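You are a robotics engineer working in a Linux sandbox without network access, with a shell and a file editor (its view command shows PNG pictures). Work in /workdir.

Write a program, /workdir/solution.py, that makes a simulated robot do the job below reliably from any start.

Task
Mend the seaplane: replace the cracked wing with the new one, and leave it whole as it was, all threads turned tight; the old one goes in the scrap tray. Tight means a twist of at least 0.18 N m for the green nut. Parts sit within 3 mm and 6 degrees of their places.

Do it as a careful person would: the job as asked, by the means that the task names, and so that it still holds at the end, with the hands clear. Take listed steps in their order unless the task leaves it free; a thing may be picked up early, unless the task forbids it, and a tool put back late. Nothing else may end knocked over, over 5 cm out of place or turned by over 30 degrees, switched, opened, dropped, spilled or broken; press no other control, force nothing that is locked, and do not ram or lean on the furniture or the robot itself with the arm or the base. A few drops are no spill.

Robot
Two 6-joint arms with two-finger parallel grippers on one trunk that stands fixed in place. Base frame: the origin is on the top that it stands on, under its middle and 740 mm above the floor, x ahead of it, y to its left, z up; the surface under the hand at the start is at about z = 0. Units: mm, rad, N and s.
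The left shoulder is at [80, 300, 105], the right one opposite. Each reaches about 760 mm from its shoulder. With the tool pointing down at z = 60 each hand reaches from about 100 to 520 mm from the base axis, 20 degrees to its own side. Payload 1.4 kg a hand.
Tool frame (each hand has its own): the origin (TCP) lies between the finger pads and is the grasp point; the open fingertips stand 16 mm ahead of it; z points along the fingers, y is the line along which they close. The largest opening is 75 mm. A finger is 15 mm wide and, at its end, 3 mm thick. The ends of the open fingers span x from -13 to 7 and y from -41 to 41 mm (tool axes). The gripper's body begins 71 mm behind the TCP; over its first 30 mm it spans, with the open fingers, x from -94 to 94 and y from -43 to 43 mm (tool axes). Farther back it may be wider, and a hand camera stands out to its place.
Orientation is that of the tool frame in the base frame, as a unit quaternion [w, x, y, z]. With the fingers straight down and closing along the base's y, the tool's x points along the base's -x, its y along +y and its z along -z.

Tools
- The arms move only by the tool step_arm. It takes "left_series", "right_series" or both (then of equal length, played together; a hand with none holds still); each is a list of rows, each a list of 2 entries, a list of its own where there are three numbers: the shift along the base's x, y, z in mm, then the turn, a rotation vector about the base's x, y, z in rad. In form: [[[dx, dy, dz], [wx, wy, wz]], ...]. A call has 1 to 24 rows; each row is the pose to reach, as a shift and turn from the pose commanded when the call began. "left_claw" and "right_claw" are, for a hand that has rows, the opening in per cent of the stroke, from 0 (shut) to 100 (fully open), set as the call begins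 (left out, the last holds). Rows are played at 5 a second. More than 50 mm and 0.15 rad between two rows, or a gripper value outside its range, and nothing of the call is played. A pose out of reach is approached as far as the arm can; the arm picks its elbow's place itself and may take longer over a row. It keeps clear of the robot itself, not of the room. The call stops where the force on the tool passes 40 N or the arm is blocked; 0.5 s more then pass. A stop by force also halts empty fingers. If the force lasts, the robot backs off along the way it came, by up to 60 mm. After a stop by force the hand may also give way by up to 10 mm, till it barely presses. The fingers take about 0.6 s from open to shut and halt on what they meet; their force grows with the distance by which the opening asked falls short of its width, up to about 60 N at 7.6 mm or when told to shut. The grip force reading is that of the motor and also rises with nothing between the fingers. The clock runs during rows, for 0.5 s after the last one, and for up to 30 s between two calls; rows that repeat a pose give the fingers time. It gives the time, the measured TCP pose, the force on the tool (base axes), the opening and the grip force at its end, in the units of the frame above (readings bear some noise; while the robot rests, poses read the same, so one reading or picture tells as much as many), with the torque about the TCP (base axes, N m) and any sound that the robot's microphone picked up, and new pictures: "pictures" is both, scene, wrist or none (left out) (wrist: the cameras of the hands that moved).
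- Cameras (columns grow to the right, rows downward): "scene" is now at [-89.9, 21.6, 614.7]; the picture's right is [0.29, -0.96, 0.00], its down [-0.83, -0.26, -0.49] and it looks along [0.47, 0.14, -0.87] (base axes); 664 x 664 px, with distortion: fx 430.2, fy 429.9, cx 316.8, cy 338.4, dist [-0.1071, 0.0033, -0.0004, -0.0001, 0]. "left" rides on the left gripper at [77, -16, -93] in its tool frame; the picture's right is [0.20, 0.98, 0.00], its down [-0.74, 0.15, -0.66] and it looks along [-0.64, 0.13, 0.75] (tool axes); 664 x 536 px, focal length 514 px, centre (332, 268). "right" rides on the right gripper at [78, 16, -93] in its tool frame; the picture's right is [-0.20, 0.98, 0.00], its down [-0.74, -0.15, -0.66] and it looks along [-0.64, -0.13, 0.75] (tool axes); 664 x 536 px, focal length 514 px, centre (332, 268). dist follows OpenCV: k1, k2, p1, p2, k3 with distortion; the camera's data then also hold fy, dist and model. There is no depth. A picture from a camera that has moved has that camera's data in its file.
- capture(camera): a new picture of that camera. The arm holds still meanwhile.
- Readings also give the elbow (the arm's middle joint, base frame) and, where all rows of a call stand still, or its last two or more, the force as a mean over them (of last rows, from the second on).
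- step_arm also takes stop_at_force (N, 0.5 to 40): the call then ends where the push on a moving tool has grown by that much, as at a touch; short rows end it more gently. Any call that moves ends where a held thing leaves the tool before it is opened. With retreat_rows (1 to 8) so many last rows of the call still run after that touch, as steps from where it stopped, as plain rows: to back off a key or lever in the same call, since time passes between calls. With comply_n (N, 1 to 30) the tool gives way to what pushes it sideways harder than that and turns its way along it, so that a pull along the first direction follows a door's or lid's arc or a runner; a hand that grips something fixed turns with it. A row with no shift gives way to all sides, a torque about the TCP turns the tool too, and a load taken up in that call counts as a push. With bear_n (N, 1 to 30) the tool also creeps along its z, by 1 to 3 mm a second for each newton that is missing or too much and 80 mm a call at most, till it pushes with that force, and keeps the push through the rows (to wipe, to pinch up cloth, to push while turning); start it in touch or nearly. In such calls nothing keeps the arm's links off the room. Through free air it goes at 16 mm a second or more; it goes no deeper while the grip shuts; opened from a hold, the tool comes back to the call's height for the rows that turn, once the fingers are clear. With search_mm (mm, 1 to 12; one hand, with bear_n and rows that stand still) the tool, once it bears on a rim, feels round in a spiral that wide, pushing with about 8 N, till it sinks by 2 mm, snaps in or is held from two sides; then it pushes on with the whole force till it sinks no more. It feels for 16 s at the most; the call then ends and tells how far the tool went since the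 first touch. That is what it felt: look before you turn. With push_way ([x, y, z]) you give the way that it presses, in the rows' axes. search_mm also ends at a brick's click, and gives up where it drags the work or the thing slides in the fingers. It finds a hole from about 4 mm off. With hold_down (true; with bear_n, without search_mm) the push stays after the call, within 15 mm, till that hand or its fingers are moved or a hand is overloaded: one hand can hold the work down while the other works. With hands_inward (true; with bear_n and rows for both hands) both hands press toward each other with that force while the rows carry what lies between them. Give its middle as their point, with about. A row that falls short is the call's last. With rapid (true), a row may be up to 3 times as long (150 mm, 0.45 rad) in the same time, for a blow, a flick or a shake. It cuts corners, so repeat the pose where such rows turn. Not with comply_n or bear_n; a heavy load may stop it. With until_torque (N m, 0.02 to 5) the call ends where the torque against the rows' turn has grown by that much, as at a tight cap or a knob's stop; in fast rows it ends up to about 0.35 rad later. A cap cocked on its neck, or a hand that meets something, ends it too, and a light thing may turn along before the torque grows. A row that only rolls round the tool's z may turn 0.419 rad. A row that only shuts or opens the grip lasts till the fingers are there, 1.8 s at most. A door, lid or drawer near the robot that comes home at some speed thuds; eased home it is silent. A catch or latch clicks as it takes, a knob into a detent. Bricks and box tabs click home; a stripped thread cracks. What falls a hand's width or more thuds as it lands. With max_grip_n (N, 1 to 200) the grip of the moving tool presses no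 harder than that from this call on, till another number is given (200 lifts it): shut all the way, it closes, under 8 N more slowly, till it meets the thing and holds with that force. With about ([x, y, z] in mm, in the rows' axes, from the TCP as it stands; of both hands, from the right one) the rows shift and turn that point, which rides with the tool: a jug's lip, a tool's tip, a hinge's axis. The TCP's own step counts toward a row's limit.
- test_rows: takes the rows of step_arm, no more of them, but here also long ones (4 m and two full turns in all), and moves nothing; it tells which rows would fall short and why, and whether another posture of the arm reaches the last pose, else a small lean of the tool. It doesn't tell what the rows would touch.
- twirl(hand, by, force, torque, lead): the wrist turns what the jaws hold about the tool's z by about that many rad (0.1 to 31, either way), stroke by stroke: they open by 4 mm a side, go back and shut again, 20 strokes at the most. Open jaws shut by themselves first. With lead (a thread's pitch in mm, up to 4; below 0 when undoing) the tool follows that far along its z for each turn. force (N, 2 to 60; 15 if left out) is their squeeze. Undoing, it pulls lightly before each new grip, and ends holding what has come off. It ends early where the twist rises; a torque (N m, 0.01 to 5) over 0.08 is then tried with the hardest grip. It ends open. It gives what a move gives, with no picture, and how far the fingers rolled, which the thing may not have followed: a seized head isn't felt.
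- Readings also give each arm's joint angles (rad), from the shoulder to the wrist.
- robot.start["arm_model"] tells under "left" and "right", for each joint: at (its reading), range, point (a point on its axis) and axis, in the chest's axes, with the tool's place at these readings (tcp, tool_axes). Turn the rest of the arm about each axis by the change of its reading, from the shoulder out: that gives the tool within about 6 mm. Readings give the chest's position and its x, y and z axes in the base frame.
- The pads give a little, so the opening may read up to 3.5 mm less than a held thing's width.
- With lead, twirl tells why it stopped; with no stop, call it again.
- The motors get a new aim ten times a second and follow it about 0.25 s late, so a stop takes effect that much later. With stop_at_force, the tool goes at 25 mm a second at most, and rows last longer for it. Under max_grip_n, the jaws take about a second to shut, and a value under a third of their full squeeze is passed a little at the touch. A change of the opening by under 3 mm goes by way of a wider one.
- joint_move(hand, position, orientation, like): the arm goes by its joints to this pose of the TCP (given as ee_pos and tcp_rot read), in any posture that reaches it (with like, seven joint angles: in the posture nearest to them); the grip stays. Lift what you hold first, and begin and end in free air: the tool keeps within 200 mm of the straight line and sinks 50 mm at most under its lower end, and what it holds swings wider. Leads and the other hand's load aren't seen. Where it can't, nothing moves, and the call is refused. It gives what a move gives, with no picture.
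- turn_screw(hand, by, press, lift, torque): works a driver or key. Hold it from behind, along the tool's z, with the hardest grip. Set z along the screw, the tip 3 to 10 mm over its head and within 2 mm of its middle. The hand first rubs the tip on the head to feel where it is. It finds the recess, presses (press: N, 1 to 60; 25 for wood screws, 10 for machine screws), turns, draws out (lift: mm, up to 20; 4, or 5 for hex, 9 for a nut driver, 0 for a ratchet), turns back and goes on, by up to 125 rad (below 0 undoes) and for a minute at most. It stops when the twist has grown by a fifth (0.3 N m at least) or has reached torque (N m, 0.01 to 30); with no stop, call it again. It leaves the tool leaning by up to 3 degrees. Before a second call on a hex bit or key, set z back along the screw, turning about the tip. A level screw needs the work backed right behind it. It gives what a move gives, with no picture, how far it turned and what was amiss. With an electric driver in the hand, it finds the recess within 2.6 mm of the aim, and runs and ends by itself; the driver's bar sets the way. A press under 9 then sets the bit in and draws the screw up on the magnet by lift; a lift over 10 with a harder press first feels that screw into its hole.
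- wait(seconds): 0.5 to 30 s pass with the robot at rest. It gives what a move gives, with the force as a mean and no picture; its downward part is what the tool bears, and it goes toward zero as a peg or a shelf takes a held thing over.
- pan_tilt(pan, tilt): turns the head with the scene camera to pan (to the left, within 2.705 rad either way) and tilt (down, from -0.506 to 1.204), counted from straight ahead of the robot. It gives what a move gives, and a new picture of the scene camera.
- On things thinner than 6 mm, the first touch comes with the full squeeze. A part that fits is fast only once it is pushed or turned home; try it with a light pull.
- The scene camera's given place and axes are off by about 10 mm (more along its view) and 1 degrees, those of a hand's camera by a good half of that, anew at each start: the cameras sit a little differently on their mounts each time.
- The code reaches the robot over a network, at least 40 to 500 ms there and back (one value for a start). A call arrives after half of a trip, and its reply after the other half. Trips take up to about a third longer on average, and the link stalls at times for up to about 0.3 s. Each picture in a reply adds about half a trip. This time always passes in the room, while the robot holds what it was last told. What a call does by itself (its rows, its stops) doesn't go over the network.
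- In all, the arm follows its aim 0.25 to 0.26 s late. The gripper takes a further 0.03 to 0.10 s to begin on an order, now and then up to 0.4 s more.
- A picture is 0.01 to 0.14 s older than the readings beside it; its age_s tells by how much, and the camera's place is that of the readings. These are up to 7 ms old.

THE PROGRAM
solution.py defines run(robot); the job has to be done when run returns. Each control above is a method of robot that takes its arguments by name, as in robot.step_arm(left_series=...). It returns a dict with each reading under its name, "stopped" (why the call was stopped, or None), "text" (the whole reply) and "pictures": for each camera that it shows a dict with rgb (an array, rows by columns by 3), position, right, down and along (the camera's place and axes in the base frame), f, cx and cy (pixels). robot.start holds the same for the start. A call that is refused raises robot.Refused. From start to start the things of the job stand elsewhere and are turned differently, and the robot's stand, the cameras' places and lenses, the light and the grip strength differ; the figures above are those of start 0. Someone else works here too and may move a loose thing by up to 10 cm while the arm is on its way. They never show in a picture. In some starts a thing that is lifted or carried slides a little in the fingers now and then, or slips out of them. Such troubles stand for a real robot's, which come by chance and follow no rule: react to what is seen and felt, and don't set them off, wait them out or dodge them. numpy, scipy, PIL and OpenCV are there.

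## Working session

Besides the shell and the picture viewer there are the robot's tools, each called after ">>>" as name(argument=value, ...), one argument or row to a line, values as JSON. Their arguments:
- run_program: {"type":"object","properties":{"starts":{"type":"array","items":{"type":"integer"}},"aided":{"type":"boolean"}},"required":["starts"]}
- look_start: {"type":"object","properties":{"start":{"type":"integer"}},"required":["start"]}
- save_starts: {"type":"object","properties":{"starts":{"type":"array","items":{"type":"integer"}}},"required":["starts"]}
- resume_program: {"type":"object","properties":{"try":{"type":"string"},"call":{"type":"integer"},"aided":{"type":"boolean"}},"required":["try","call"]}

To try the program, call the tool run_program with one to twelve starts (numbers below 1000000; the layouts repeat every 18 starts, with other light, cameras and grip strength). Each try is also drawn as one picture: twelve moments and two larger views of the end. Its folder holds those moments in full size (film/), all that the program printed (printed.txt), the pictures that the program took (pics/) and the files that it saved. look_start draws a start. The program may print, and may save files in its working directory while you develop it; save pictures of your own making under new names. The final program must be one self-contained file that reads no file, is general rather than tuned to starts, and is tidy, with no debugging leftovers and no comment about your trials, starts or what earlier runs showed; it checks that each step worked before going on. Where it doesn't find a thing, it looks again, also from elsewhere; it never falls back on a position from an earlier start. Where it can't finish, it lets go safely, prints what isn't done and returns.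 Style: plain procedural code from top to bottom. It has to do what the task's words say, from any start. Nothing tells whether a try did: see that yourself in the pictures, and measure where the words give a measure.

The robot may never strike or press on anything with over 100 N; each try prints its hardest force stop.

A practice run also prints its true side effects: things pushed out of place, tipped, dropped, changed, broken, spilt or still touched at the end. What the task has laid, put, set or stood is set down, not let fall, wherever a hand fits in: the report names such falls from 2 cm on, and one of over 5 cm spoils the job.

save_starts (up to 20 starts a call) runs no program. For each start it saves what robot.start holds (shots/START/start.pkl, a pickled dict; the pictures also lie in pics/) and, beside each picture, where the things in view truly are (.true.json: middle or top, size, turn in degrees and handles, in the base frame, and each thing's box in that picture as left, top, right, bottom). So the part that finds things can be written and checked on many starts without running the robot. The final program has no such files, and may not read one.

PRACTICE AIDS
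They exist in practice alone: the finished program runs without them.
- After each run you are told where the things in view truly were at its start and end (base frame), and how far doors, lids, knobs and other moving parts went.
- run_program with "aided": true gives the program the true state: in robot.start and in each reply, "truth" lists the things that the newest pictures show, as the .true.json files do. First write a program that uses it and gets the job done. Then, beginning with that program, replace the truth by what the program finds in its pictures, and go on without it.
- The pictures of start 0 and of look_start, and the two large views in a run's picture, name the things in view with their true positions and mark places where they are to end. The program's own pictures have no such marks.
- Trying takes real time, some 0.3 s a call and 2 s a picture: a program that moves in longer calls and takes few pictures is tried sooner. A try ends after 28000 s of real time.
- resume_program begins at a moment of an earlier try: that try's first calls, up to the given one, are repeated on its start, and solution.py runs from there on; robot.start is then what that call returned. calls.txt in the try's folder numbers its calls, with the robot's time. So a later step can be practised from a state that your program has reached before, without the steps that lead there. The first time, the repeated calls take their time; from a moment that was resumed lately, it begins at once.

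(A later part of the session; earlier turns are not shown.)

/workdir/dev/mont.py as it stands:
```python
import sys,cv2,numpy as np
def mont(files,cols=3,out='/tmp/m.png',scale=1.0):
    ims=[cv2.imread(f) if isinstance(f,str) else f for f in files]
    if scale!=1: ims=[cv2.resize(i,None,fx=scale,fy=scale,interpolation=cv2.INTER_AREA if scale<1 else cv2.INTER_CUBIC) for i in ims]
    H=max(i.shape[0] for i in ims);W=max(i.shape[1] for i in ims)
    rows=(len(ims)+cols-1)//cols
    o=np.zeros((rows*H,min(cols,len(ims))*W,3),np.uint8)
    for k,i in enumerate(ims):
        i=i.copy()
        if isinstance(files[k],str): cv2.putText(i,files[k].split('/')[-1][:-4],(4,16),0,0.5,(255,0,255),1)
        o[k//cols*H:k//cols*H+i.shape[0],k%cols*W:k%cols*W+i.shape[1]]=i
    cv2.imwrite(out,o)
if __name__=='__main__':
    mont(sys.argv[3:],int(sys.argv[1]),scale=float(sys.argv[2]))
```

>>> run_program(
  starts=[300,301,302,303,304,305,306,307,308,309,310,311],
  aided=false,
)

```text
start 300: the program ran to its end; ended at 1459 s after 688 calls; force stops 0; side effects: none; picture: runs/035_start300/film.png
truly, at the start (base frame, mm): seaplane body middle [197.0, 22.0, 70.0], turned -103.0 degrees; new wing middle [300.0, 247.0, 19.0], turned 9.0 degrees; cabin block middle [165.0, 29.0, 100.0], turned -103.0 degrees; yellow wing middle [165.0, 29.0, 123.0], turned -103.0 degrees; green nut middle [172.0, 62.0, 136.0], turned -103.0 degrees; green nut middle [157.0, -3.0, 136.0], turned -103.0 degrees; cracked wing middle [165.0, 29.0, 77.0], turned -103.0 degrees; scrap top [305.0, -220.0, 4.0], turned -90.0 degrees; wing rest middle [300.0, 247.0, 7.0], turned -81.0 degrees; scrap tray middle [305.0, -220.0, 14.0], turned -90.0 degrees; seaplane leaflet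 middle [564.0, 129.0, 133.0], turned -88.0 degrees
truly, at the end (base frame, mm): seaplane body middle [197.0, 18.0, 70.0], turned -107.0 degrees; new wing middle [166.0, 27.0, 77.0], turned -108.0 degrees; cabin block middle [166.0, 27.0, 100.0], turned -108.0 degrees; yellow wing middle [165.0, 28.0, 123.0], turned -106.0 degrees; green nut middle [175.0, 59.0, 136.0], turned -9.0 degrees; green nut middle [156.0, -4.0, 136.0], turned 47.0 degrees; cracked wing middle [308.0, -198.0, 9.0], turned -178.0 degrees; scrap top [305.0, -220.0, 4.0], turned -90.0 degrees; wing rest middle [300.0, 247.0, 7.0], turned -81.0 degrees; scrap tray middle [305.0, -220.0, 14.0], turned -90.0 degrees; seaplane leaflet middle [564.0, 129.0, 133.0], turned -88.0 degrees
The seaplane is mended: the new wing is on, both nuts are tight, the cracked wing is in the tray.

start 301: the program ran to its end; ended at 1678 s after 713 calls; force stops 0; side effects: none; picture: runs/035_start301/film.png
truly, at the start (base frame, mm): seaplane body middle [334.0, 79.0, 70.0], turned -95.0 degrees; new wing middle [271.0, 227.0, 19.0], turned 5.0 degrees; cabin block middle [301.0, 82.0, 100.0], turned -95.0 degrees; yellow wing middle [301.0, 82.0, 123.0], turned -95.0 degrees; green nut middle [304.0, 115.0, 136.0], turned -95.0 degrees; green nut middle [298.0, 50.0, 136.0], turned -95.0 degrees; cracked wing middle [301.0, 82.0, 77.0], turned -95.0 degrees; scrap top [355.0, -170.0, 4.0], turned -90.0 degrees; scrap tray middle [355.0, -170.0, 14.0], turned -90.0 degrees; wing rest middle [271.0, 227.0, 7.0], turned -85.0 degrees; seaplane leaflet middle [614.0, 165.0, 133.0], turned -98.0 degrees
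truly, at the end (base frame, mm): seaplane body middle [334.0, 77.0, 70.0], turned -98.0 degrees; new wing middle [302.0, 81.0, 77.0], turned -98.0 degrees; cabin block middle [301.0, 82.0, 100.0], turned -98.0 degrees; yellow wing middle [301.0, 82.0, 123.0], turned -97.0 degrees; green nut middle [306.0, 114.0, 136.0], turned -53.0 degrees; green nut middle [297.0, 49.0, 136.0], turned -104.0 degrees; cracked wing middle [359.0, -169.0, 9.0], turned -180.0 degrees; scrap top [355.0, -170.0, 4.0], turned -90.0 degrees; wing rest middle [271.0, 227.0, 7.0], turned -85.0 degrees; scrap tray middle [355.0, -170.0, 14.0], turned -90.0 degrees
The seaplane is mended: the new wing is on, both nuts are tight, the cracked wing is in the tray.

start 302: the program ran to its end; ended at 1383 s after 725 calls; force stops 0; side effects: none; picture: runs/035_start302/film.png
truly, at the start (base frame, mm): seaplane body middle [295.0, 88.0, 70.0], turned -55.0 degrees; new wing middle [300.0, 299.0, 19.0], turned -9.0 degrees; cabin block middle [267.0, 69.0, 100.0], turned -55.0 degrees; yellow wing middle [267.0, 69.0, 123.0], turned -55.0 degrees; green nut middle [248.0, 96.0, 136.0], turned -55.0 degrees; green nut middle [286.0, 42.0, 136.0], turned -55.0 degrees; cracked wing middle [267.0, 69.0, 77.0], turned -55.0 degrees; scrap top [355.0, -170.0, 4.0], turned -90.0 degrees; wing rest middle [300.0, 299.0, 7.0], turned -99.0 degrees; scrap tray middle [355.0, -170.0, 14.0], turned -90.0 degrees; seaplane leaflet middle [651.0, 123.0, 133.0], turned -89.0 degrees
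truly, at the end (base frame, mm): seaplane body middle [297.0, 83.0, 70.0], turned -61.0 degrees; new wing middle [268.0, 66.0, 77.0], turned -62.0 degrees; cabin block middle [268.0, 66.0, 100.0], turned -62.0 degrees; yellow wing middle [267.0, 67.0, 123.0], turned -61.0 degrees; green nut middle [252.0, 96.0, 136.0], turned 46.0 degrees; green nut middle [283.0, 38.0, 136.0], turned 53.0 degrees; cracked wing middle [364.0, -168.0, 9.0], turned 1.0 degrees; scrap top [355.0, -170.0, 4.0], turned -90.0 degrees; wing rest middle [300.0, 299.0, 7.0], turned -99.0 degrees; scrap tray middle [355.0, -170.0, 14.0], turned -90.0 degrees
The seaplane is mended: the new wing is on, both nuts are tight, the cracked wing is in the tray.

start 303: the program ran to its end; ended at 1481 s after 700 calls; force stops 0; side effects: none; picture: runs/035_start303/film.png
truly, at the start (base frame, mm): seaplane body middle [384.0, -106.0, 70.0], turned -101.0 degrees; new wing middle [221.0, 155.0, 19.0], turned 0.0 degrees; cabin block middle [352.0, -100.0, 100.0], turned -101.0 degrees; yellow wing middle [352.0, -100.0, 123.0], turned -101.0 degrees; green nut middle [358.0, -67.0, 136.0], turned -101.0 degrees; green nut middle [346.0, -132.0, 136.0], turned -101.0 degrees; cracked wing middle [352.0, -100.0, 77.0], turned -101.0 degrees; scrap top [355.0, -270.0, 4.0], turned -90.0 degrees; scrap tray middle [355.0, -270.0, 14.0], turned -90.0 degrees; wing rest middle [221.0, 155.0, 7.0], turned -90.0 degrees; seaplane leaflet middle [646.0, -41.0, 133.0], turned -94.0 degrees
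truly, at the end (base frame, mm): seaplane body middle [381.0, -109.0, 70.0], turned -106.0 degrees; new wing middle [349.0, -99.0, 77.0], turned 73.0 degrees; cabin block middle [349.0, -99.0, 100.0], turned -106.0 degrees; yellow wing middle [349.0, -99.0, 123.0], turned -106.0 degrees; green nut middle [358.0, -68.0, 136.0], turned -41.0 degrees; green nut middle [340.0, -131.0, 136.0], turned 62.0 degrees; cracked wing middle [367.0, -275.0, 9.0], turned 177.0 degrees; scrap top [355.0, -270.0, 4.0], turned -90.0 degrees; scrap tray middle [355.0, -270.0, 14.0], turned -90.0 degrees; wing rest middle [221.0, 155.0, 7.0], turned -90.0 degrees
The seaplane is mended: the new wing is on, both nuts are tight, the cracked wing is in the tray.

start 304: the program ran to its end; ended at 1445 s after 700 calls; force stops 0; side effects: none; picture: runs/035_start304/film.png
truly, at the start (base frame, mm): seaplane body middle [339.0, 93.0, 70.0], turned -129.0 degrees; new wing middle [285.0, 331.0, 19.0], turned -20.0 degrees; cabin block middle [313.0, 114.0, 100.0], turned -129.0 degrees; yellow wing middle [313.0, 114.0, 123.0], turned -129.0 degrees; green nut middle [333.0, 140.0, 136.0], turned -129.0 degrees; green nut middle [292.0, 88.0, 136.0], turned -129.0 degrees; cracked wing middle [313.0, 114.0, 77.0], turned -129.0 degrees; scrap top [305.0, -120.0, 4.0], turned -90.0 degrees; wing rest middle [285.0, 331.0, 7.0], turned -110.0 degrees; scrap tray middle [305.0, -120.0, 14.0], turned -90.0 degrees; seaplane leaflet middle [602.0, 63.0, 133.0], turned -89.0 degrees
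truly, at the end (base frame, mm): seaplane body middle [339.0, 94.0, 70.0], turned -133.0 degrees; new wing middle [315.0, 116.0, 77.0], turned 46.0 degrees; cabin block middle [315.0, 117.0, 100.0], turned -134.0 degrees; yellow wing middle [314.0, 117.0, 123.0], turned -132.0 degrees; green nut middle [337.0, 141.0, 136.0], turned 11.0 degrees; green nut middle [292.0, 93.0, 136.0], turned -32.0 degrees; cracked wing middle [308.0, -123.0, 9.0], turned 180.0 degrees; scrap top [306.0, -121.0, 4.0], turned -90.0 degrees; wing rest middle [285.0, 331.0, 7.0], turned -110.0 degrees; scrap tray middle [306.0, -121.0, 14.0], turned -90.0 degrees
The seaplane is mended: the new wing is on, both nuts are tight, the cracked wing is in the tray.

start 305: the program ran to its end; ended at 1321 s after 679 calls; force stops 0; side effects: none; picture: runs/035_start305/film.png
truly, at the start (base frame, mm): seaplane body middle [242.0, 20.0, 70.0], turned -126.0 degrees; new wing middle [325.0, 260.0, 19.0], turned 18.0 degrees; cabin block middle [215.0, 39.0, 100.0], turned -126.0 degrees; yellow wing middle [215.0, 39.0, 123.0], turned -126.0 degrees; green nut middle [235.0, 66.0, 136.0], turned -126.0 degrees; green nut middle [196.0, 13.0, 136.0], turned -126.0 degrees; cracked wing middle [215.0, 39.0, 77.0], turned -126.0 degrees; scrap top [355.0, -220.0, 4.0], turned -90.0 degrees; wing rest middle [325.0, 260.0, 7.0], turned -72.0 degrees; scrap tray middle [355.0, -220.0, 14.0], turned -90.0 degrees; seaplane leaflet middle [646.0, -28.0, 133.0], turned -92.0 degrees
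truly, at the end (base frame, mm): seaplane body middle [236.0, 19.0, 70.0], turned -137.0 degrees; new wing middle [214.0, 43.0, 77.0], turned -138.0 degrees; cabin block middle [214.0, 43.0, 100.0], turned -138.0 degrees; yellow wing middle [214.0, 43.0, 123.0], turned -138.0 degrees; green nut middle [238.0, 66.0, 136.0], turned 5.0 degrees; green nut middle [190.0, 21.0, 136.0], turned 126.0 degrees; cracked wing middle [365.0, -219.0, 9.0], turned -180.0 degrees; scrap top [355.0, -220.0, 4.0], turned -90.0 degrees; wing rest middle [325.0, 259.0, 7.0], turned -72.0 degrees; scrap tray middle [355.0, -220.0, 14.0], turned -90.0 degrees
The seaplane is mended: the new wing is on, both nuts are tight, the cracked wing is in the tray.

start 306: the program ran to its end; ended at 1417 s after 684 calls; force stops 0; side effects: none; picture: runs/035_start306/film.png
truly, at the start (base frame, mm): seaplane body middle [259.0, 82.0, 70.0], turned -70.0 degrees; new wing middle [385.0, 329.0, 19.0], turned 33.0 degrees; cabin block middle [228.0, 71.0, 100.0], turned -70.0 degrees; yellow wing middle [228.0, 71.0, 123.0], turned -70.0 degrees; green nut middle [217.0, 102.0, 136.0], turned -70.0 degrees; green nut middle [239.0, 40.0, 136.0], turned -70.0 degrees; cracked wing middle [228.0, 71.0, 77.0], turned -70.0 degrees; scrap top [355.0, -120.0, 4.0], turned -90.0 degrees; wing rest middle [385.0, 329.0, 7.0], turned -57.0 degrees; scrap tray middle [355.0, -120.0, 14.0], turned -90.0 degrees; seaplane leaflet middle [645.0, 175.0, 133.0], turned -87.0 degrees
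truly, at the end (base frame, mm): seaplane body middle [265.0, 80.0, 70.0], turned -75.0 degrees; new wing middle [233.0, 71.0, 77.0], turned -76.0 degrees; cabin block middle [233.0, 71.0, 100.0], turned -76.0 degrees; yellow wing middle [232.0, 72.0, 123.0], turned -74.0 degrees; green nut middle [224.0, 103.0, 136.0], turned -146.0 degrees; green nut middle [241.0, 40.0, 136.0], turned 155.0 degrees; cracked wing middle [360.0, -119.0, 9.0], turned -1.0 degrees; scrap top [355.0, -120.0, 4.0], turned -90.0 degrees; wing rest middle [385.0, 329.0, 7.0], turned -57.0 degrees; scrap tray middle [355.0, -120.0, 14.0], turned -90.0 degrees
The seaplane is mended: the new wing is on, both nuts are tight, the cracked wing is in the tray.

start 307: the program ran to its end; ended at 689 s after 317 calls; force stops 20, the hardest at 56 N; side effects: sp scrap was pushed out of place; picture: runs/035_start307/film.png
truly, at the start (base frame, mm): seaplane body middle [213.0, -7.0, 70.0], turned -91.0 degrees; new wing middle [233.0, 191.0, 19.0], turned 5.0 degrees; cabin block middle [180.0, -6.0, 100.0], turned -91.0 degrees; yellow wing middle [180.0, -6.0, 123.0], turned -91.0 degrees; green nut middle [181.0, 27.0, 136.0], turned -91.0 degrees; green nut middle [179.0, -39.0, 136.0], turned -91.0 degrees; cracked wing middle [180.0, -6.0, 77.0], turned -91.0 degrees; scrap top [355.0, -220.0, 4.0], turned -90.0 degrees; scrap tray middle [355.0, -220.0, 14.0], turned -90.0 degrees; wing rest middle [233.0, 191.0, 7.0], turned -85.0 degrees; seaplane leaflet middle [663.0, -27.0, 133.0], turned -90.0 degrees
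truly, at the end (base frame, mm): seaplane body middle [441.0, -487.0, 73.0], turned -59.0 degrees; new wing middle [233.0, 191.0, 19.0], turned 5.0 degrees; cabin block middle [412.0, -503.0, 102.0], turned -59.0 degrees; yellow wing middle [411.0, -503.0, 125.0], turned -59.0 degrees; green nut middle [259.0, 275.0, 8.0], turned 30.0 degrees; green nut middle [428.0, -530.0, 150.0], turned -42.0 degrees; cracked wing middle [412.0, -504.0, 79.0], turned -58.0 degrees; scrap tray middle [483.0, -507.0, 14.0], turned -32.0 degrees; wing rest middle [233.0, 191.0, 7.0], turned -85.0 degrees
Stopped: the second nut could not be laid down. Not done: take off the second nut; take off the yellow wing; take off the cabin; lay the cracked wing in the scrap tray; have all parts at hand; put on the new wing; put on the cabin; put on the yellow wing; screw on the first nut; screw on the second nut; turn the seaplane back; tighten the first nut; tighten the second nut; set the seaplane straight; check the nuts; fold the arms away.

start 308: the program ran to its end; ended at 1388 s after 738 calls; force stops 0; side effects: none; picture: runs/035_start308/film.png
truly, at the start (base frame, mm): seaplane body middle [282.0, -35.0, 70.0], turned -117.0 degrees; new wing middle [251.0, 180.0, 19.0], turned 9.0 degrees; cabin block middle [253.0, -20.0, 100.0], turned -117.0 degrees; yellow wing middle [253.0, -20.0, 123.0], turned -117.0 degrees; green nut middle [268.0, 10.0, 136.0], turned -117.0 degrees; green nut middle [238.0, -49.0, 136.0], turned -117.0 degrees; cracked wing middle [253.0, -20.0, 77.0], turned -117.0 degrees; scrap top [355.0, -270.0, 4.0], turned -90.0 degrees; scrap tray middle [355.0, -270.0, 14.0], turned -90.0 degrees; wing rest middle [251.0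, 180.0, 7.0], turned -81.0 degrees; seaplane leaflet middle [639.0, -60.0, 133.0], turned -89.0 degrees
truly, at the end (base frame, mm): seaplane body middle [273.0, -49.0, 70.0], turned -136.0 degrees; new wing middle [250.0, -25.0, 77.0], turned -136.0 degrees; cabin block middle [250.0, -25.0, 100.0], turned -137.0 degrees; yellow wing middle [250.0, -25.0, 123.0], turned -135.0 degrees; green nut middle [274.0, -2.0, 136.0], turned -107.0 degrees; green nut middle [226.0, -48.0, 136.0], turned -1.0 degrees; cracked wing middle [348.0, -270.0, 9.0], turned 180.0 degrees; scrap top [355.0, -270.0, 4.0], turned -90.0 degrees; scrap tray middle [355.0, -270.0, 14.0], turned -90.0 degrees; wing rest middle [250.0, 180.0, 7.0], turned -81.0 degrees
The seaplane is mended: the new wing is on, both nuts are tight, the cracked wing is in the tray.

start 309: the program ran to its end; ended at 1486 s after 751 calls; force stops 0; side effects: none; picture: runs/035_start309/film.png
truly, at the start (base frame, mm): seaplane body middle [321.0, 38.0, 70.0], turned -79.0 degrees; new wing middle [380.0, 294.0, 19.0], turned 0.0 degrees; cabin block middle [289.0, 31.0, 100.0], turned -79.0 degrees; yellow wing middle [289.0, 31.0, 123.0], turned -79.0 degrees; green nut middle [282.0, 64.0, 136.0], turned -79.0 degrees; green nut middle [295.0, -1.0, 136.0], turned -79.0 degrees; cracked wing middle [289.0, 31.0, 77.0], turned -79.0 degrees; scrap top [355.0, -170.0, 4.0], turned -90.0 degrees; wing rest middle [380.0, 294.0, 7.0], turned -90.0 degrees; scrap tray middle [355.0, -170.0, 14.0], turned -90.0 degrees; seaplane leaflet middle [654.0, -31.0, 133.0], turned -88.0 degrees
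truly, at the end (base frame, mm): seaplane body middle [318.0, 32.0, 70.0], turned -90.0 degrees; new wing middle [286.0, 31.0, 77.0], turned -90.0 degrees; cabin block middle [285.0, 31.0, 100.0], turned -90.0 degrees; yellow wing middle [285.0, 31.0, 123.0], turned -90.0 degrees; green nut middle [285.0, 65.0, 136.0], turned -127.0 degrees; green nut middle [285.0, -1.0, 136.0], turned -135.0 degrees; cracked wing middle [365.0, -171.0, 9.0], turned 180.0 degrees; scrap top [355.0, -170.0, 4.0], turned -90.0 degrees; wing rest middle [380.0, 294.0, 7.0], turned -90.0 degrees; scrap tray middle [355.0, -170.0, 14.0], turned -90.0 degrees
The seaplane is mended: the new wing is on, both nuts are tight, the cracked wing is in the tray.

start 310: the program ran to its end; ended at 1460 s after 723 calls; force stops 0; side effects: none; picture: runs/035_start310/film.png
truly, at the start (base frame, mm): seaplane body middle [233.0, -64.0, 70.0], turned -126.0 degrees; new wing middle [189.0, 152.0, 19.0], turned 7.0 degrees; cabin block middle [206.0, -45.0, 100.0], turned -126.0 degrees; yellow wing middle [206.0, -45.0, 123.0], turned -126.0 degrees; green nut middle [226.0, -18.0, 136.0], turned -126.0 degrees; green nut middle [187.0, -71.0, 136.0], turned -126.0 degrees; cracked wing middle [206.0, -45.0, 77.0], turned -126.0 degrees; scrap top [305.0, -320.0, 4.0], turned -90.0 degrees; scrap tray middle [305.0, -320.0, 14.0], turned -90.0 degrees; wing rest middle [189.0, 152.0, 7.0], turned -83.0 degrees; seaplane leaflet middle [606.0, -68.0, 133.0], turned -89.0 degrees
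truly, at the end (base frame, mm): seaplane body middle [222.0, -73.0, 70.0], turned -139.0 degrees; new wing middle [201.0, -48.0, 77.0], turned 40.0 degrees; cabin block middle [201.0, -48.0, 100.0], turned -140.0 degrees; yellow wing middle [201.0, -48.0, 123.0], turned -138.0 degrees; green nut middle [225.0, -26.0, 136.0], turned -13.0 degrees; green nut middle [176.0, -70.0, 136.0], turned 27.0 degrees; cracked wing middle [314.0, -311.0, 9.0], turned -175.0 degrees; scrap top [305.0, -320.0, 4.0], turned -90.0 degrees; scrap tray middle [305.0, -320.0, 14.0], turned -90.0 degrees; wing rest middle [189.0, 152.0, 7.0], turned -83.0 degrees
The seaplane is mended: the new wing is on, both nuts are tight, the cracked wing is in the tray.

start 311: the program ran to its end; ended at 1634 s after 805 calls; force stops 0; side effects: none; picture: runs/035_start311/film.png
truly, at the start (base frame, mm): seaplane body middle [333.0, -14.0, 70.0], turned -112.0 degrees; new wing middle [229.0, 175.0, 19.0], turned 2.0 degrees; cabin block middle [302.0, -1.0, 100.0], turned -112.0 degrees; yellow wing middle [302.0, -1.0, 123.0], turned -112.0 degrees; green nut middle [315.0, 29.0, 136.0], turned -112.0 degrees; green nut middle [290.0, -32.0, 136.0], turned -112.0 degrees; cracked wing middle [302.0, -1.0, 77.0], turned -112.0 degrees; scrap top [355.0, -270.0, 4.0], turned -90.0 degrees; scrap tray middle [355.0, -270.0, 14.0], turned -90.0 degrees; wing rest middle [229.0, 175.0, 7.0], turned -88.0 degrees; seaplane leaflet middle [625.0, 29.0, 133.0], turned -88.0 degrees
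truly, at the end (base frame, mm): seaplane body middle [334.0, -16.0, 70.0], turned -116.0 degrees; new wing middle [304.0, -1.0, 77.0], turned -117.0 degrees; cabin block middle [304.0, -1.0, 100.0], turned -117.0 degrees; yellow wing middle [303.0, -1.0, 123.0], turned -115.0 degrees; green nut middle [318.0, 28.0, 136.0], turned -70.0 degrees; green nut middle [289.0, -31.0, 136.0], turned 48.0 degrees; cracked wing middle [365.0, -263.0, 9.0], turned 180.0 degrees; scrap top [357.0, -261.0, 4.0], turned -90.0 degrees; scrap tray middle [357.0, -261.0, 14.0], turned -90.0 degrees; wing rest middle [229.0, 175.0, 7.0], turned -88.0 degrees
The seaplane is mended: the new wing is on, both nuts are tight, the cracked wing is in the tray.
```

View /workdir/runs/035_start307/film.png

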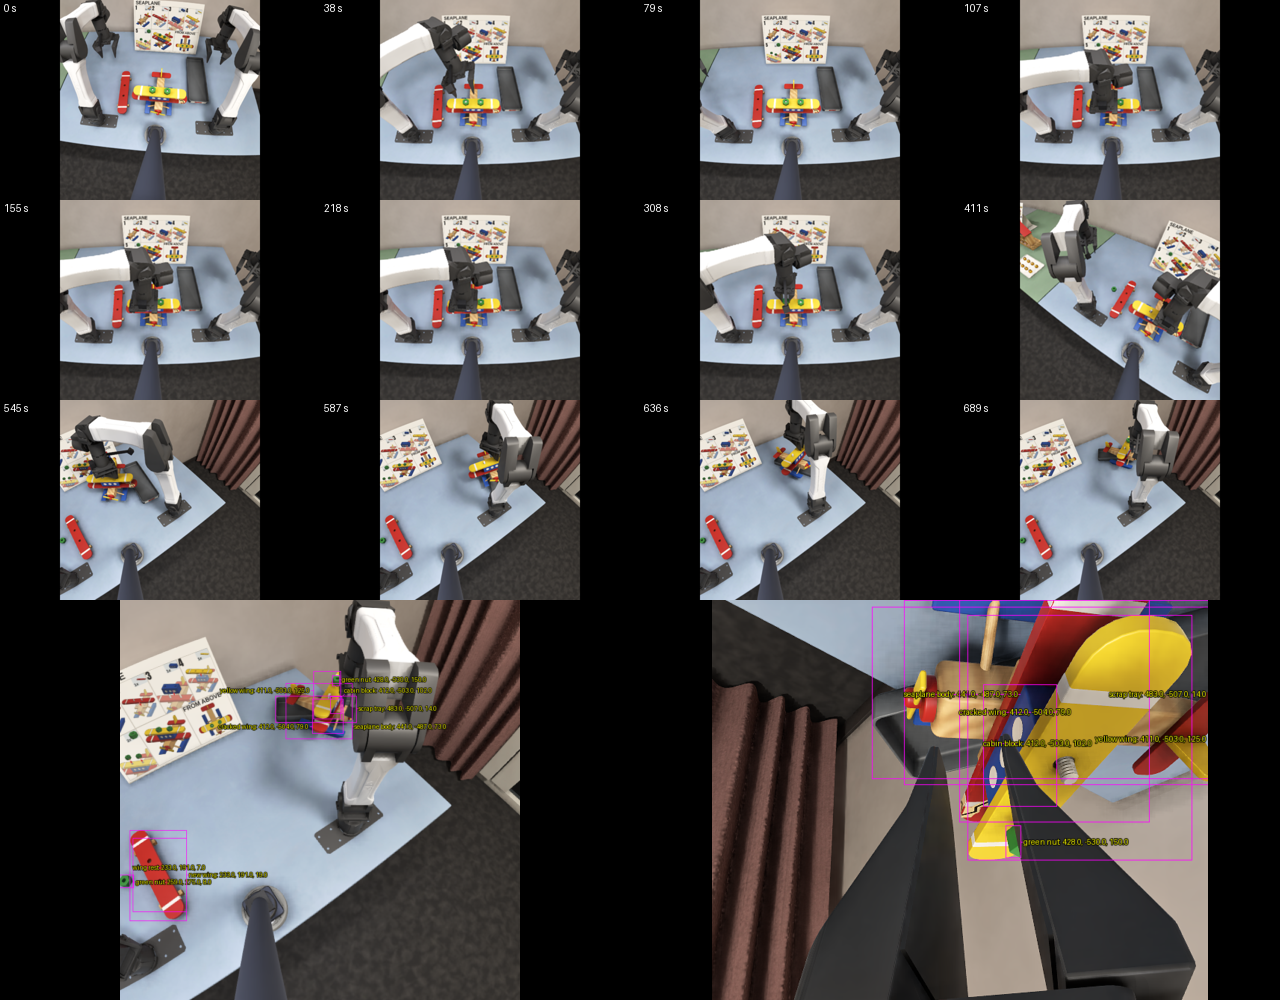

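```bash
cd /workdir && cp -r src dev/src_035 && ls runs/035_start307 && ls runs/035_start307/pics | tail -80 | tr '\n' ' ' && sed -n '195,320p' runs/035_start307/calls.txt | cut -c1-200; cat build.sh; ls dev | tr '\n' ' '
```

```text
calls.txt
film
film.png
pics
printed.txt
solution.py
279_right.json 279_right.png 286_right.json 286_right.png 288_scene.json 288_scene.png 289_right.json 289_right.png 291_right.json 291_right.png 293_right.json 293_right.png 295_scene.json 295_scene.png 296_right.json 296_right.png 298_right.json 298_right.png 300_right.json 300_right.png 302_scene.json 302_scene.png 303_right.json 303_right.png 305_right.json 305_right.png 307_right.json 307_right.png 309_scene.json 309_scene.png 310_right.json 310_right.png 312_right.json 312_right.png 314_right.json 314_right.png 316_scene.json 316_scene.png 317_right.json 317_right.png 319_right.json 319_right.png 321_right.json 321_right.png 323_scene.json 323_scene.png 324_right.json 324_right.png 326_right.json 326_right.png 328_right.json 328_right.png 330_scene.json 330_scene.png 331_right.json 331_right.png 333_right.json 333_right.png 335_right.json 335_right.png 337_scene.json 337_scene.png 338_right.json 338_right.png 340_right.json 340_right.png 342_right.json 342_right.png 344_scene.json 344_scene.png 345_right.json 345_right.png 347_right.json 347_right.png 349_right.json 349_right.png 351_scene.json 351_scene.png 352_right.json 352_right.png 195 425.2 s step_arm
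196 426.6 s step_arm
197 428.0 s step_arm
198 430.8 s step_arm
199 432.2 s step_arm
200 433.2 s step_arm
201 435.8 s step_arm
202 440.2 s step_arm
203 441.6 s step_arm
204 443.1 s step_arm
205 445.9 s step_arm
206 447.3 s step_arm
207 448.3 s step_arm
208 449.1 s step_arm
209 451.7 s step_arm
210 456.3 s step_arm
211 457.7 s step_arm
212 459.1 s step_arm
213 461.9 s step_arm
214 463.3 s step_arm
215 464.3 s step_arm
216 465.1 s step_arm
217 467.7 s step_arm
218 472.1 s step_arm
219 473.5 s step_arm
220 474.9 s step_arm
221 477.7 s step_arm
222 479.1 s step_arm
223 480.1 s step_arm
224 480.9 s step_arm
225 481.7 s step_arm
226 484.3 s step_arm
227 488.9 s step_arm
228 490.3 s step_arm
229 491.7 s step_arm
230 494.5 s step_arm
231 495.9 s step_arm
232 496.9 s step_arm
233 497.7 s step_arm
234 500.3 s step_arm
235 504.7 s step_arm
236 506.1 s step_arm
237 507.5 s step_arm
238 510.4 s step_arm
239 511.8 s step_arm
240 512.7 s step_arm
241 513.6 s step_arm
242 516.2 s step_arm
243 520.9 s step_arm
244 522.2 s step_arm
245 523.5 s step_arm
246 524.4 s step_arm
247 525.5 s step_arm
248 527.4 s pan_tilt
249 531.9 s step_arm
250 533.8 s step_arm
251 536.0 s step_arm
252 538.9 s step_arm
253 540.9 s step_arm
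254 543.8 s step_arm
255 544.9 s pan_tilt
256 549.1 s step_arm
257 550.8 s step_arm
258 552.3 s step_arm
259 554.0 s step_arm
260 555.5 s step_arm
261 557.1 s step_arm
262 558.2 s pan_tilt
263 562.5 s step_arm
264 564.2 s step_arm
265 565.8 s step_arm
266 567.5 s step_arm
267 569.2 s step_arm
268 571.0 s step_arm
269 572.1 s pan_tilt
270 576.4 s step_arm
271 578.0 s step_arm
272 580.1 s step_arm
273 581.8 s step_arm
274 583.6 s step_arm
275 585.4 s step_arm
276 586.5 s pan_tilt
277 591.9 s step_arm
278 593.6 s step_arm
279 595.4 s step_arm
280 597.1 s step_arm
281 598.9 s step_arm
282 600.7 s step_arm
283 601.8 s pan_tilt
284 608.3 s step_arm
285 611.1 s step_arm
286 613.2 s step_arm
287 616.3 s step_arm
288 618.4 s step_arm
289 620.1 s step_arm
290 621.2 s pan_tilt
291 626.4 s step_arm
292 628.0 s step_arm
293 629.9 s step_arm
294 631.6 s step_arm
295 633.5 s step_arm
296 635.1 s step_arm
297 636.2 s pan_tilt
298 641.5 s step_arm
299 643.2 s step_arm
300 645.2 s step_arm
301 646.9 s step_arm
302 648.7 s step_arm
303 650.7 s step_arm
304 651.8 s pan_tilt
305 658.9 s step_arm
306 662.3 s step_arm
307 664.6 s step_arm
308 667.8 s step_arm
309 669.8 s step_arm
310 673.4 s step_arm
311 674.4 s pan_tilt
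312 680.5 s step_arm
313 682.5 s step_arm
314 683.8 s step_arm
315 685.2 s step_arm
316 686.6 s step_arm
317 689.1 s step_arm
#!/bin/bash
# usage: build.sh [dev files...]
cd /workdir; cat src/*.py > solution.py; for f in "$@"; do cat dev/$f.py >> solution.py; done; python3 -m py_compile solution.py && wc -l solution.py
addrun.py again.py ba.py base0.py bench.py cal.pkl calls.py data.py drop.py e0.py e1.py ed.py ends.py fl.py hook.py kin.py kin0.py kin1.py kin2.py lg.sh lib.py map.py mont.py mounts.pkl nuts.py par.json replay.py shapes.py sight.pkl src_017 src_018 src_020 src_023 src_025 src_027 src_030 src_033 src_035 story.sh t1.py t10.py t11.py t12.py t13.py t14.py t15.py t16.py t17.py t18.py t2.py t20.py t21.py t22.py t23.py t24.py t25.py t26.py t27.py t28.py t29.py t3.py t30.py t31.py t32.py t33.py t34.py t35.py t36.py t4.py t5.py t6.py t7.py t7lib.py t8.py t9.py t_kp.py t_nut.py t_stud.py unused.py vis.py 
```

```bash
cd /workdir && ls runs/035_start307/pics/*.png | xargs -n1 basename | sed -n '60,125p' | tr '\n' ' '; sed -n '140,195p' runs/035_start307/calls.txt | tr '\n' ';'; echo; cat dev/hook.py; cat dev/replay.py | head -60; cat dev/story.sh dev/lg.sh dev/nuts.py
```

```text
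295_scene.png 296_right.png 298_right.png 300_right.png 302_scene.png 303_right.png 305_right.png 307_right.png 309_scene.png 310_right.png 312_right.png 314_right.png 316_scene.png 317_right.png 319_right.png 321_right.png 323_scene.png 324_right.png 326_right.png 328_right.png 330_scene.png 331_right.png 333_right.png 335_right.png 337_scene.png 338_right.png 340_right.png 342_right.png 344_scene.png 345_right.png 347_right.png 349_right.png 351_scene.png 352_right.png 140 319.7 s step_arm;141 321.3 s step_arm;142 322.9 s step_arm;143 324.5 s step_arm;144 325.9 s step_arm;145 327.1 s step_arm;146 327.9 s step_arm;147 331.0 s step_arm;148 336.0 s step_arm;149 338.0 s step_arm;150 339.2 s step_arm;151 340.2 s step_arm;152 341.0 s step_arm;153 341.8 s step_arm;154 343.2 s step_arm;155 344.4 s step_arm;156 347.6 s step_arm;157 349.2 s step_arm;158 350.6 s step_arm;159 352.6 s step_arm;160 353.6 s step_arm;161 356.2 s step_arm;162 360.6 s step_arm;163 362.0 s step_arm;164 363.4 s step_arm;165 366.2 s step_arm;166 367.6 s step_arm;167 368.6 s step_arm;168 369.4 s step_arm;169 370.2 s step_arm;170 372.8 s step_arm;171 377.2 s step_arm;172 378.6 s step_arm;173 380.0 s step_arm;174 382.9 s step_arm;175 384.2 s step_arm;176 385.3 s step_arm;177 386.1 s step_arm;178 386.9 s step_arm;179 389.5 s step_arm;180 394.1 s step_arm;181 395.5 s step_arm;182 396.9 s step_arm;183 399.7 s step_arm;184 401.1 s step_arm;185 402.1 s step_arm;186 404.7 s step_arm;187 409.1 s step_arm;188 410.5 s step_arm;189 411.9 s step_arm;190 414.7 s step_arm;191 416.1 s step_arm;192 417.2 s step_arm;193 418.0 s step_arm;194 420.6 s step_arm;195 425.2 s step_arm;


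# ---- dev hook
import pickle, time, traceback, os, json
np.set_printoptions(precision=1, suppress=True, linewidth=250)
STEP = [0]; LOGF = open('log.txt', 'w'); CALLS = []; DRAW = [True]; DEPTH = [0]; LAST = {}; BASE = [0]
def log(*a): print(f'[{BASE[0] + len(CALLS)}]' + ' ' * DEPTH[0], *a, file=LOGF, flush=True)
def D6(T): return untwist(T) * [1, 1, 1, 57.3, 57.3, 57.3]
def P4(T): return np.r_[T[:3, 3], yaw_of(T) / DEG, tilt_of(T) / DEG]
def short(a):
    if isinstance(a, np.ndarray) and a.shape == (4, 4): return str(P4(a))
    if isinstance(a, (float, np.floating)): return f'{a:.2f}'
    if isinstance(a, (tuple, list)): return '(' + ','.join(short(b) for b in a[:8]) + ')'
    if isinstance(a, dict) or callable(a) or isinstance(a, SimpleNamespace): return '.'
    return str(a)
_order = order
def order(tool, **how):
    r = _order(tool, **how)
    CALLS.append((tool, how, {k: v for k, v in r.items() if k != 'pictures'}))
    extra = [l for l in r['text'].split('\n') if not l.startswith(('left_', 'right_', 'chest', 'head', 'time_s', 'truth', 'left joints', 'right joints')) and l.strip() and 'picture' not in l]
    if r.get('stopped') or extra: log('!!', tool, r.get('stopped'), '|', ' '.join(extra)[:300])
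    if r.get('pictures') and 'truth' in r:
        now = {}
        for t in r['truth']:
            if 'centre' in t and t['name'] != 'seaplane leaflet': now.setdefault(t['name'], []).append(tuple(int(v) for v in (*t['centre'], t['yaw'], t['tilt'])))
        ch = {k[:10]: v for k, v in now.items() if LAST.get(k) != v}; LAST.update(now)
        if ch: log('TRUTH', ch)
    return r
_fit = fit; NF = [0]; FITS = []
def named(things): return [(next(k for k, v in {**SHAPES, **FINGERS}.items() if v is s), X) for s, X in things]
def draw_fit(view, group, pose, others=()):
    im = (view['rgb'][:, :, ::-1] * 255).astype(np.uint8).copy(); cam = inv(view['pose'])
    things = [(s, cam @ pose @ X) for s, X in group] + [(s, cam @ X) for s, X in others] + view['fingers']
    for s, X in group:
        _, px, n, paints = outline(view, s, cam @ pose @ X, things)
        if len(px):
            q, ok = find_edges(view, px, n, paints, 3); ok &= np.abs(((q - px) * n).sum(1)) < 1.3
            for u, g in zip(px, ok): cv2.circle(im, tuple((u * 16).astype(int)), 20, (255, 255, 0) if g else (255, 0, 255), -1, cv2.LINE_AA, 4)
    return im
def fit(view, group, guess, spread, others=(), reach=12, play=None):
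    f = _fit(view, group, guess, spread, others, reach, play); NF[0] += 1
    if len(group) == 1 and reach == 12: return f
    log(f'fit#{NF[0]} n{len(group)} r{int(reach)} {f.count}={f.share:.2f} d', D6(inv(guess) @ f.pose))
    FITS.append(dict(n=NF[0], call=len(CALLS) - 1, pose=view['pose'], fingers=named(view['fingers']), group=named(group), guess=guess, spread=spread, others=named(others), reach=reach, play=play, result=f.pose, share=f.share))
    if DRAW[0]: cv2.imwrite(f'f{NF[0]:03d}.jpg', draw_fit(view, [(s, X) for (s, _), X in zip(group, f.places)], f.pose, others), [1, 80])
    return f
def hand_state(h):
    n = job.now; return f"{h[0]} {P4(where(h))} F{np.array(n[h + '_force'])} Mz {n[h + '_moment'][2]:.2f} w{n[h + '_grip_width']}"
def traced(name, after=None):
    f = globals()[name]
    def g(*a, **k):
        if not after: log(name, *[short(b) for b in a])
        DEPTH[0] += 1
        try: r = f(*a, **k)
        except Exception as e: DEPTH[0] -= 1; log(name, 'RAISED', repr(e)); raise
        DEPTH[0] -= 1
        if after: log(name, '=', short(r), after(*a))
        return r
    globals()[name] = g
def _err(h, goal, *a): return f"{hand_state(h)} err{np.r_[where(h)[:3, 3] - goal[:3, 3], gap(where(h), goal)[1] / DEG]} spare {spare(h, goal) / DEG:.0f}"
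for n in 'nudge fetch_out slide_plane grasp bear_and_turn straighten take lay_down line_up slide_on recover locate put_aside reach_nut unscrew start_thread lift_free lower refind_plane take_for'.split():
    if n in globals(): traced(n)
def _rows(h, path, *a): return f"n{len(path)} " + _err(h, true_pose(h, path[-1]))
traced('play_rows', _rows)
for n in 'room_for choose_grip choose_spot choose_turner look_at sight_part plane_hangs find_on_studs check_grip find_furniture'.split(): traced(n, lambda *a: '')
traced('twist_on_nut', lambda h: f"Fz {job.now[h + '_force'][2]} plane {yaw_of(inv(job.home) @ job.pose['body']) / DEG:.1f}")
traced('close_on', lambda h, *a: hand_state(h)); traced('sight_on_studs', lambda v, n: n in job.pose and f"AT {P4(inv(job.pose['body']) @ job.pose[n])} z {job.pose[n][2, 3]:.2f} drift {P4(inv(job.home) @ job.pose['body'])}")
def checkpoint(name):
    pickle.dump(({k: v for k, v in vars(job).items() if k not in ('robot', 'now', 'glimpses')}, BASE[0] + len(CALLS)), open(f'job{name}.pkl', 'wb'))
def restore(robot, path):
    d, BASE[0] = pickle.load(open('/workdir/runs/' + path, 'rb')); vars(job).update(d); job.glimpses = deque(maxlen=3); job.robot = robot; take_in(dict(robot.start, pictures={}))
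RESUME = None; STOP = 99
def run(robot):
    t0 = time.time(); first = 0
    try:
        if RESUME: restore(robot, f'{RESUME[0]}/job{RESUME[1]}.pkl'); first = RESUME[1]
        else: begin(robot)
        for k, (_, step, *what) in list(enumerate(STEPS))[first:STOP]:
            STEP[0] = k; checkpoint(k); log('=====', k, step.__name__, *what, 'sim', job.now['time_s'], 'real', round(time.time() - t0)); DRAW[0] = k > 0
            step(*what)
            if k == 0: log('SURVEY', {n: P4(p) for n, p in job.pose.items() if n in ('body', 'tray', 'leaflet', 'new wing')})
    except Exception: checkpoint('X'); log(traceback.format_exc()); print('EXC', traceback.format_exc().split('\n')[-2]); leave_safely()
    finally:
        log('END real', round(time.time() - t0), 'cpu', round(time.process_time()), 'sim', job.now['time_s']); pickle.dump(CALLS, open('calls.pkl', 'wb')); pickle.dump(FITS, open('fits.pkl', 'wb'))
# replays a run's recorded replies through solution.py (must be the same logic) to get fits.pkl
import sys,os,pickle,glob,json,cv2,shutil
run_dir=os.path.abspath(sys.argv[1]); os.makedirs('/tmp/replay',exist_ok=True); os.chdir('/tmp/replay')
C=pickle.load(open(run_dir+'/calls.pkl','rb'));files=sorted(f for f in glob.glob(run_dir+'/pics/*.json') if 'true' not in f and '/000_' not in f)
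class Robot:
    def __init__(s): s.i=0;s.k=0;s.start=pickle.load(open(f"/workdir/shots/{int(run_dir.split('start')[-1])}/start.pkl",'rb'))
    def __getattr__(s,name):
        def f(**how):
            tool,h,r=C[s.i];s.i+=1;r=dict(r);assert tool==name
            if h.get('pictures') or tool=='pan_tilt':
                fn=files[s.k];s.k+=1;pic=json.load(open(fn));pic['rgb']=cv2.imread(fn[:-4]+'png')[:,:,::-1];r['pictures']={fn.split('_')[-1][:-5]:pic}
            return r
        return f
exec(open('/workdir/solution.py').read().replace("DRAW[0] = k > 0","DRAW[0] = False"))
run(Robot()); shutil.copy('fits.pkl',run_dir)
#!/bin/bash
# story.sh RUN from to [name-filter]
grep -E "TRUTH|=====|RAISED|DROP|choose_|room_for|locate|recover|lay_down |fetch_out|!!|sight_part|close_on" /workdir/runs/$1/log.txt | awk -F'[][]' -v a=$2 -v b=$3 '$2>=a && $2<=b' | sed -E 's/ +/ /g; s/\[ /[/g' | grep -v -E "(take|take_for|grasp|line_up|slide_on|put_aside|start_thread|lay_down|unscrew|fetch_out|recover) RAISED" | grep -v -E "${4:-zzzz}" | uniq | cut -c1-${W:-150}
#!/bin/bash
# lg.sh RUN from to [grep -v pattern]
awk -v a=$2 -v b=$3 '{n=substr($1,2,length($1)-2)+0; if($1 ~ /^\[[0-9]+\]$/ && n>=a && n<=b) print}' /workdir/runs/$1/log.txt | grep -v "${4:-zzzz}" | sed -E 's/ +/ /g; s/\[ /[/g; s/play_rows = False/mv/; s/ sd \[.*//; s/\(\(0.00.*//' | cut -c1-${W:-170}
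import re,sys,os
last=[0]*6
K=int(os.environ.get('K',0))
for r in sys.argv[1:]:
    o=[]
    for l in open(f'/workdir/runs/{r}/log.txt'):
        if '=====' in l:
            if o and len(o)>3 and int(o[0].split(':')[1])>=K: print(*o)
            o=[r[4:]+':'+l.split()[2]]
        m=re.search(r'sight_on_studs = (\w+) .* z ([\d.]+) drift \[\s*(\S+)\s+(\S+)\s+\S+\s+(\S+)',l)
        if m: o.append(f"{'' if m[1]=='True' else 'X'}{float(m[2])-100:.1f}({float(m[5]):.0f})"); last=m
        m=re.search(r'turn_nut = (\S+)',l)
        if m and abs(float(m[1]))>0.9: o.append('r'+m[1])
        m=re.search(r'twist_on_nut = (\S+) Fz (\S+) plane (\S+)',l)
        if m: o.append(f"<{float(m[3]):.0f}>t{m[1].replace('0.','.')}/{float(m[2]):.0f}")
        if 'lift_free' in l: o.append(f'LIFT d{last[3]},{last[4]}')
        if 'plane_hangs = True' in l: o.append('HANGS')
        if 'start_thread' in l and 'RAISED' not in l: o.append('START')
        if ' bear_and_turn' in l and 'RAISED' not in l: o.append('T:')
        if 'recover' in l: o.append('REC'+l.split()[0])
    if len(o)>3 and int(o[0].split(':')[1])>=K: print(*o)
```

```bash
cd /workdir && ls runs/035_start307/pics/*.png | xargs -n1 basename | tr '\n' ' '
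```

```text
000_left.png 000_right.png 000_scene.png 006_scene.png 007_left.png 009_left.png 010_left.png 012_left.png 013_left.png 015_left.png 016_left.png 020_right.png 021_right.png 023_right.png 024_right.png 026_right.png 027_right.png 029_right.png 033_scene.png 034_scene.png 035_scene.png 036_scene.png 037_left.png 041_left.png 043_left.png 054_left.png 065_left.png 076_left.png 087_left.png 096_left.png 104_left.png 114_left.png 124_left.png 132_left.png 142_left.png 150_left.png 160_left.png 167_left.png 169_scene.png 170_left.png 177_left.png 180_right.png 182_right.png 192_right.png 199_right.png 209_right.png 219_right.png 227_right.png 235_right.png 243_right.png 252_right.png 260_right.png 270_right.png 279_right.png 286_right.png 288_scene.png 289_right.png 291_right.png 293_right.png 295_scene.png 296_right.png 298_right.png 300_right.png 302_scene.png 303_right.png 305_right.png 307_right.png 309_scene.png 310_right.png 312_right.png 314_right.png 316_scene.png 317_right.png 319_right.png 321_right.png 323_scene.png 324_right.png 326_right.png 328_right.png 330_scene.png 331_right.png 333_right.png 335_right.png 337_scene.png 338_right.png 340_right.png 342_right.png 344_scene.png 345_right.png 347_right.png 349_right.png 351_scene.png 352_right.png 
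```

```bash
cd /workdir/runs/035_start307/pics && python3 ../../../dev/mont.py 3 0.7 260_right.png 270_right.png 279_right.png 286_right.png 288_scene.png 289_right.png
```

```text
(no output)
```

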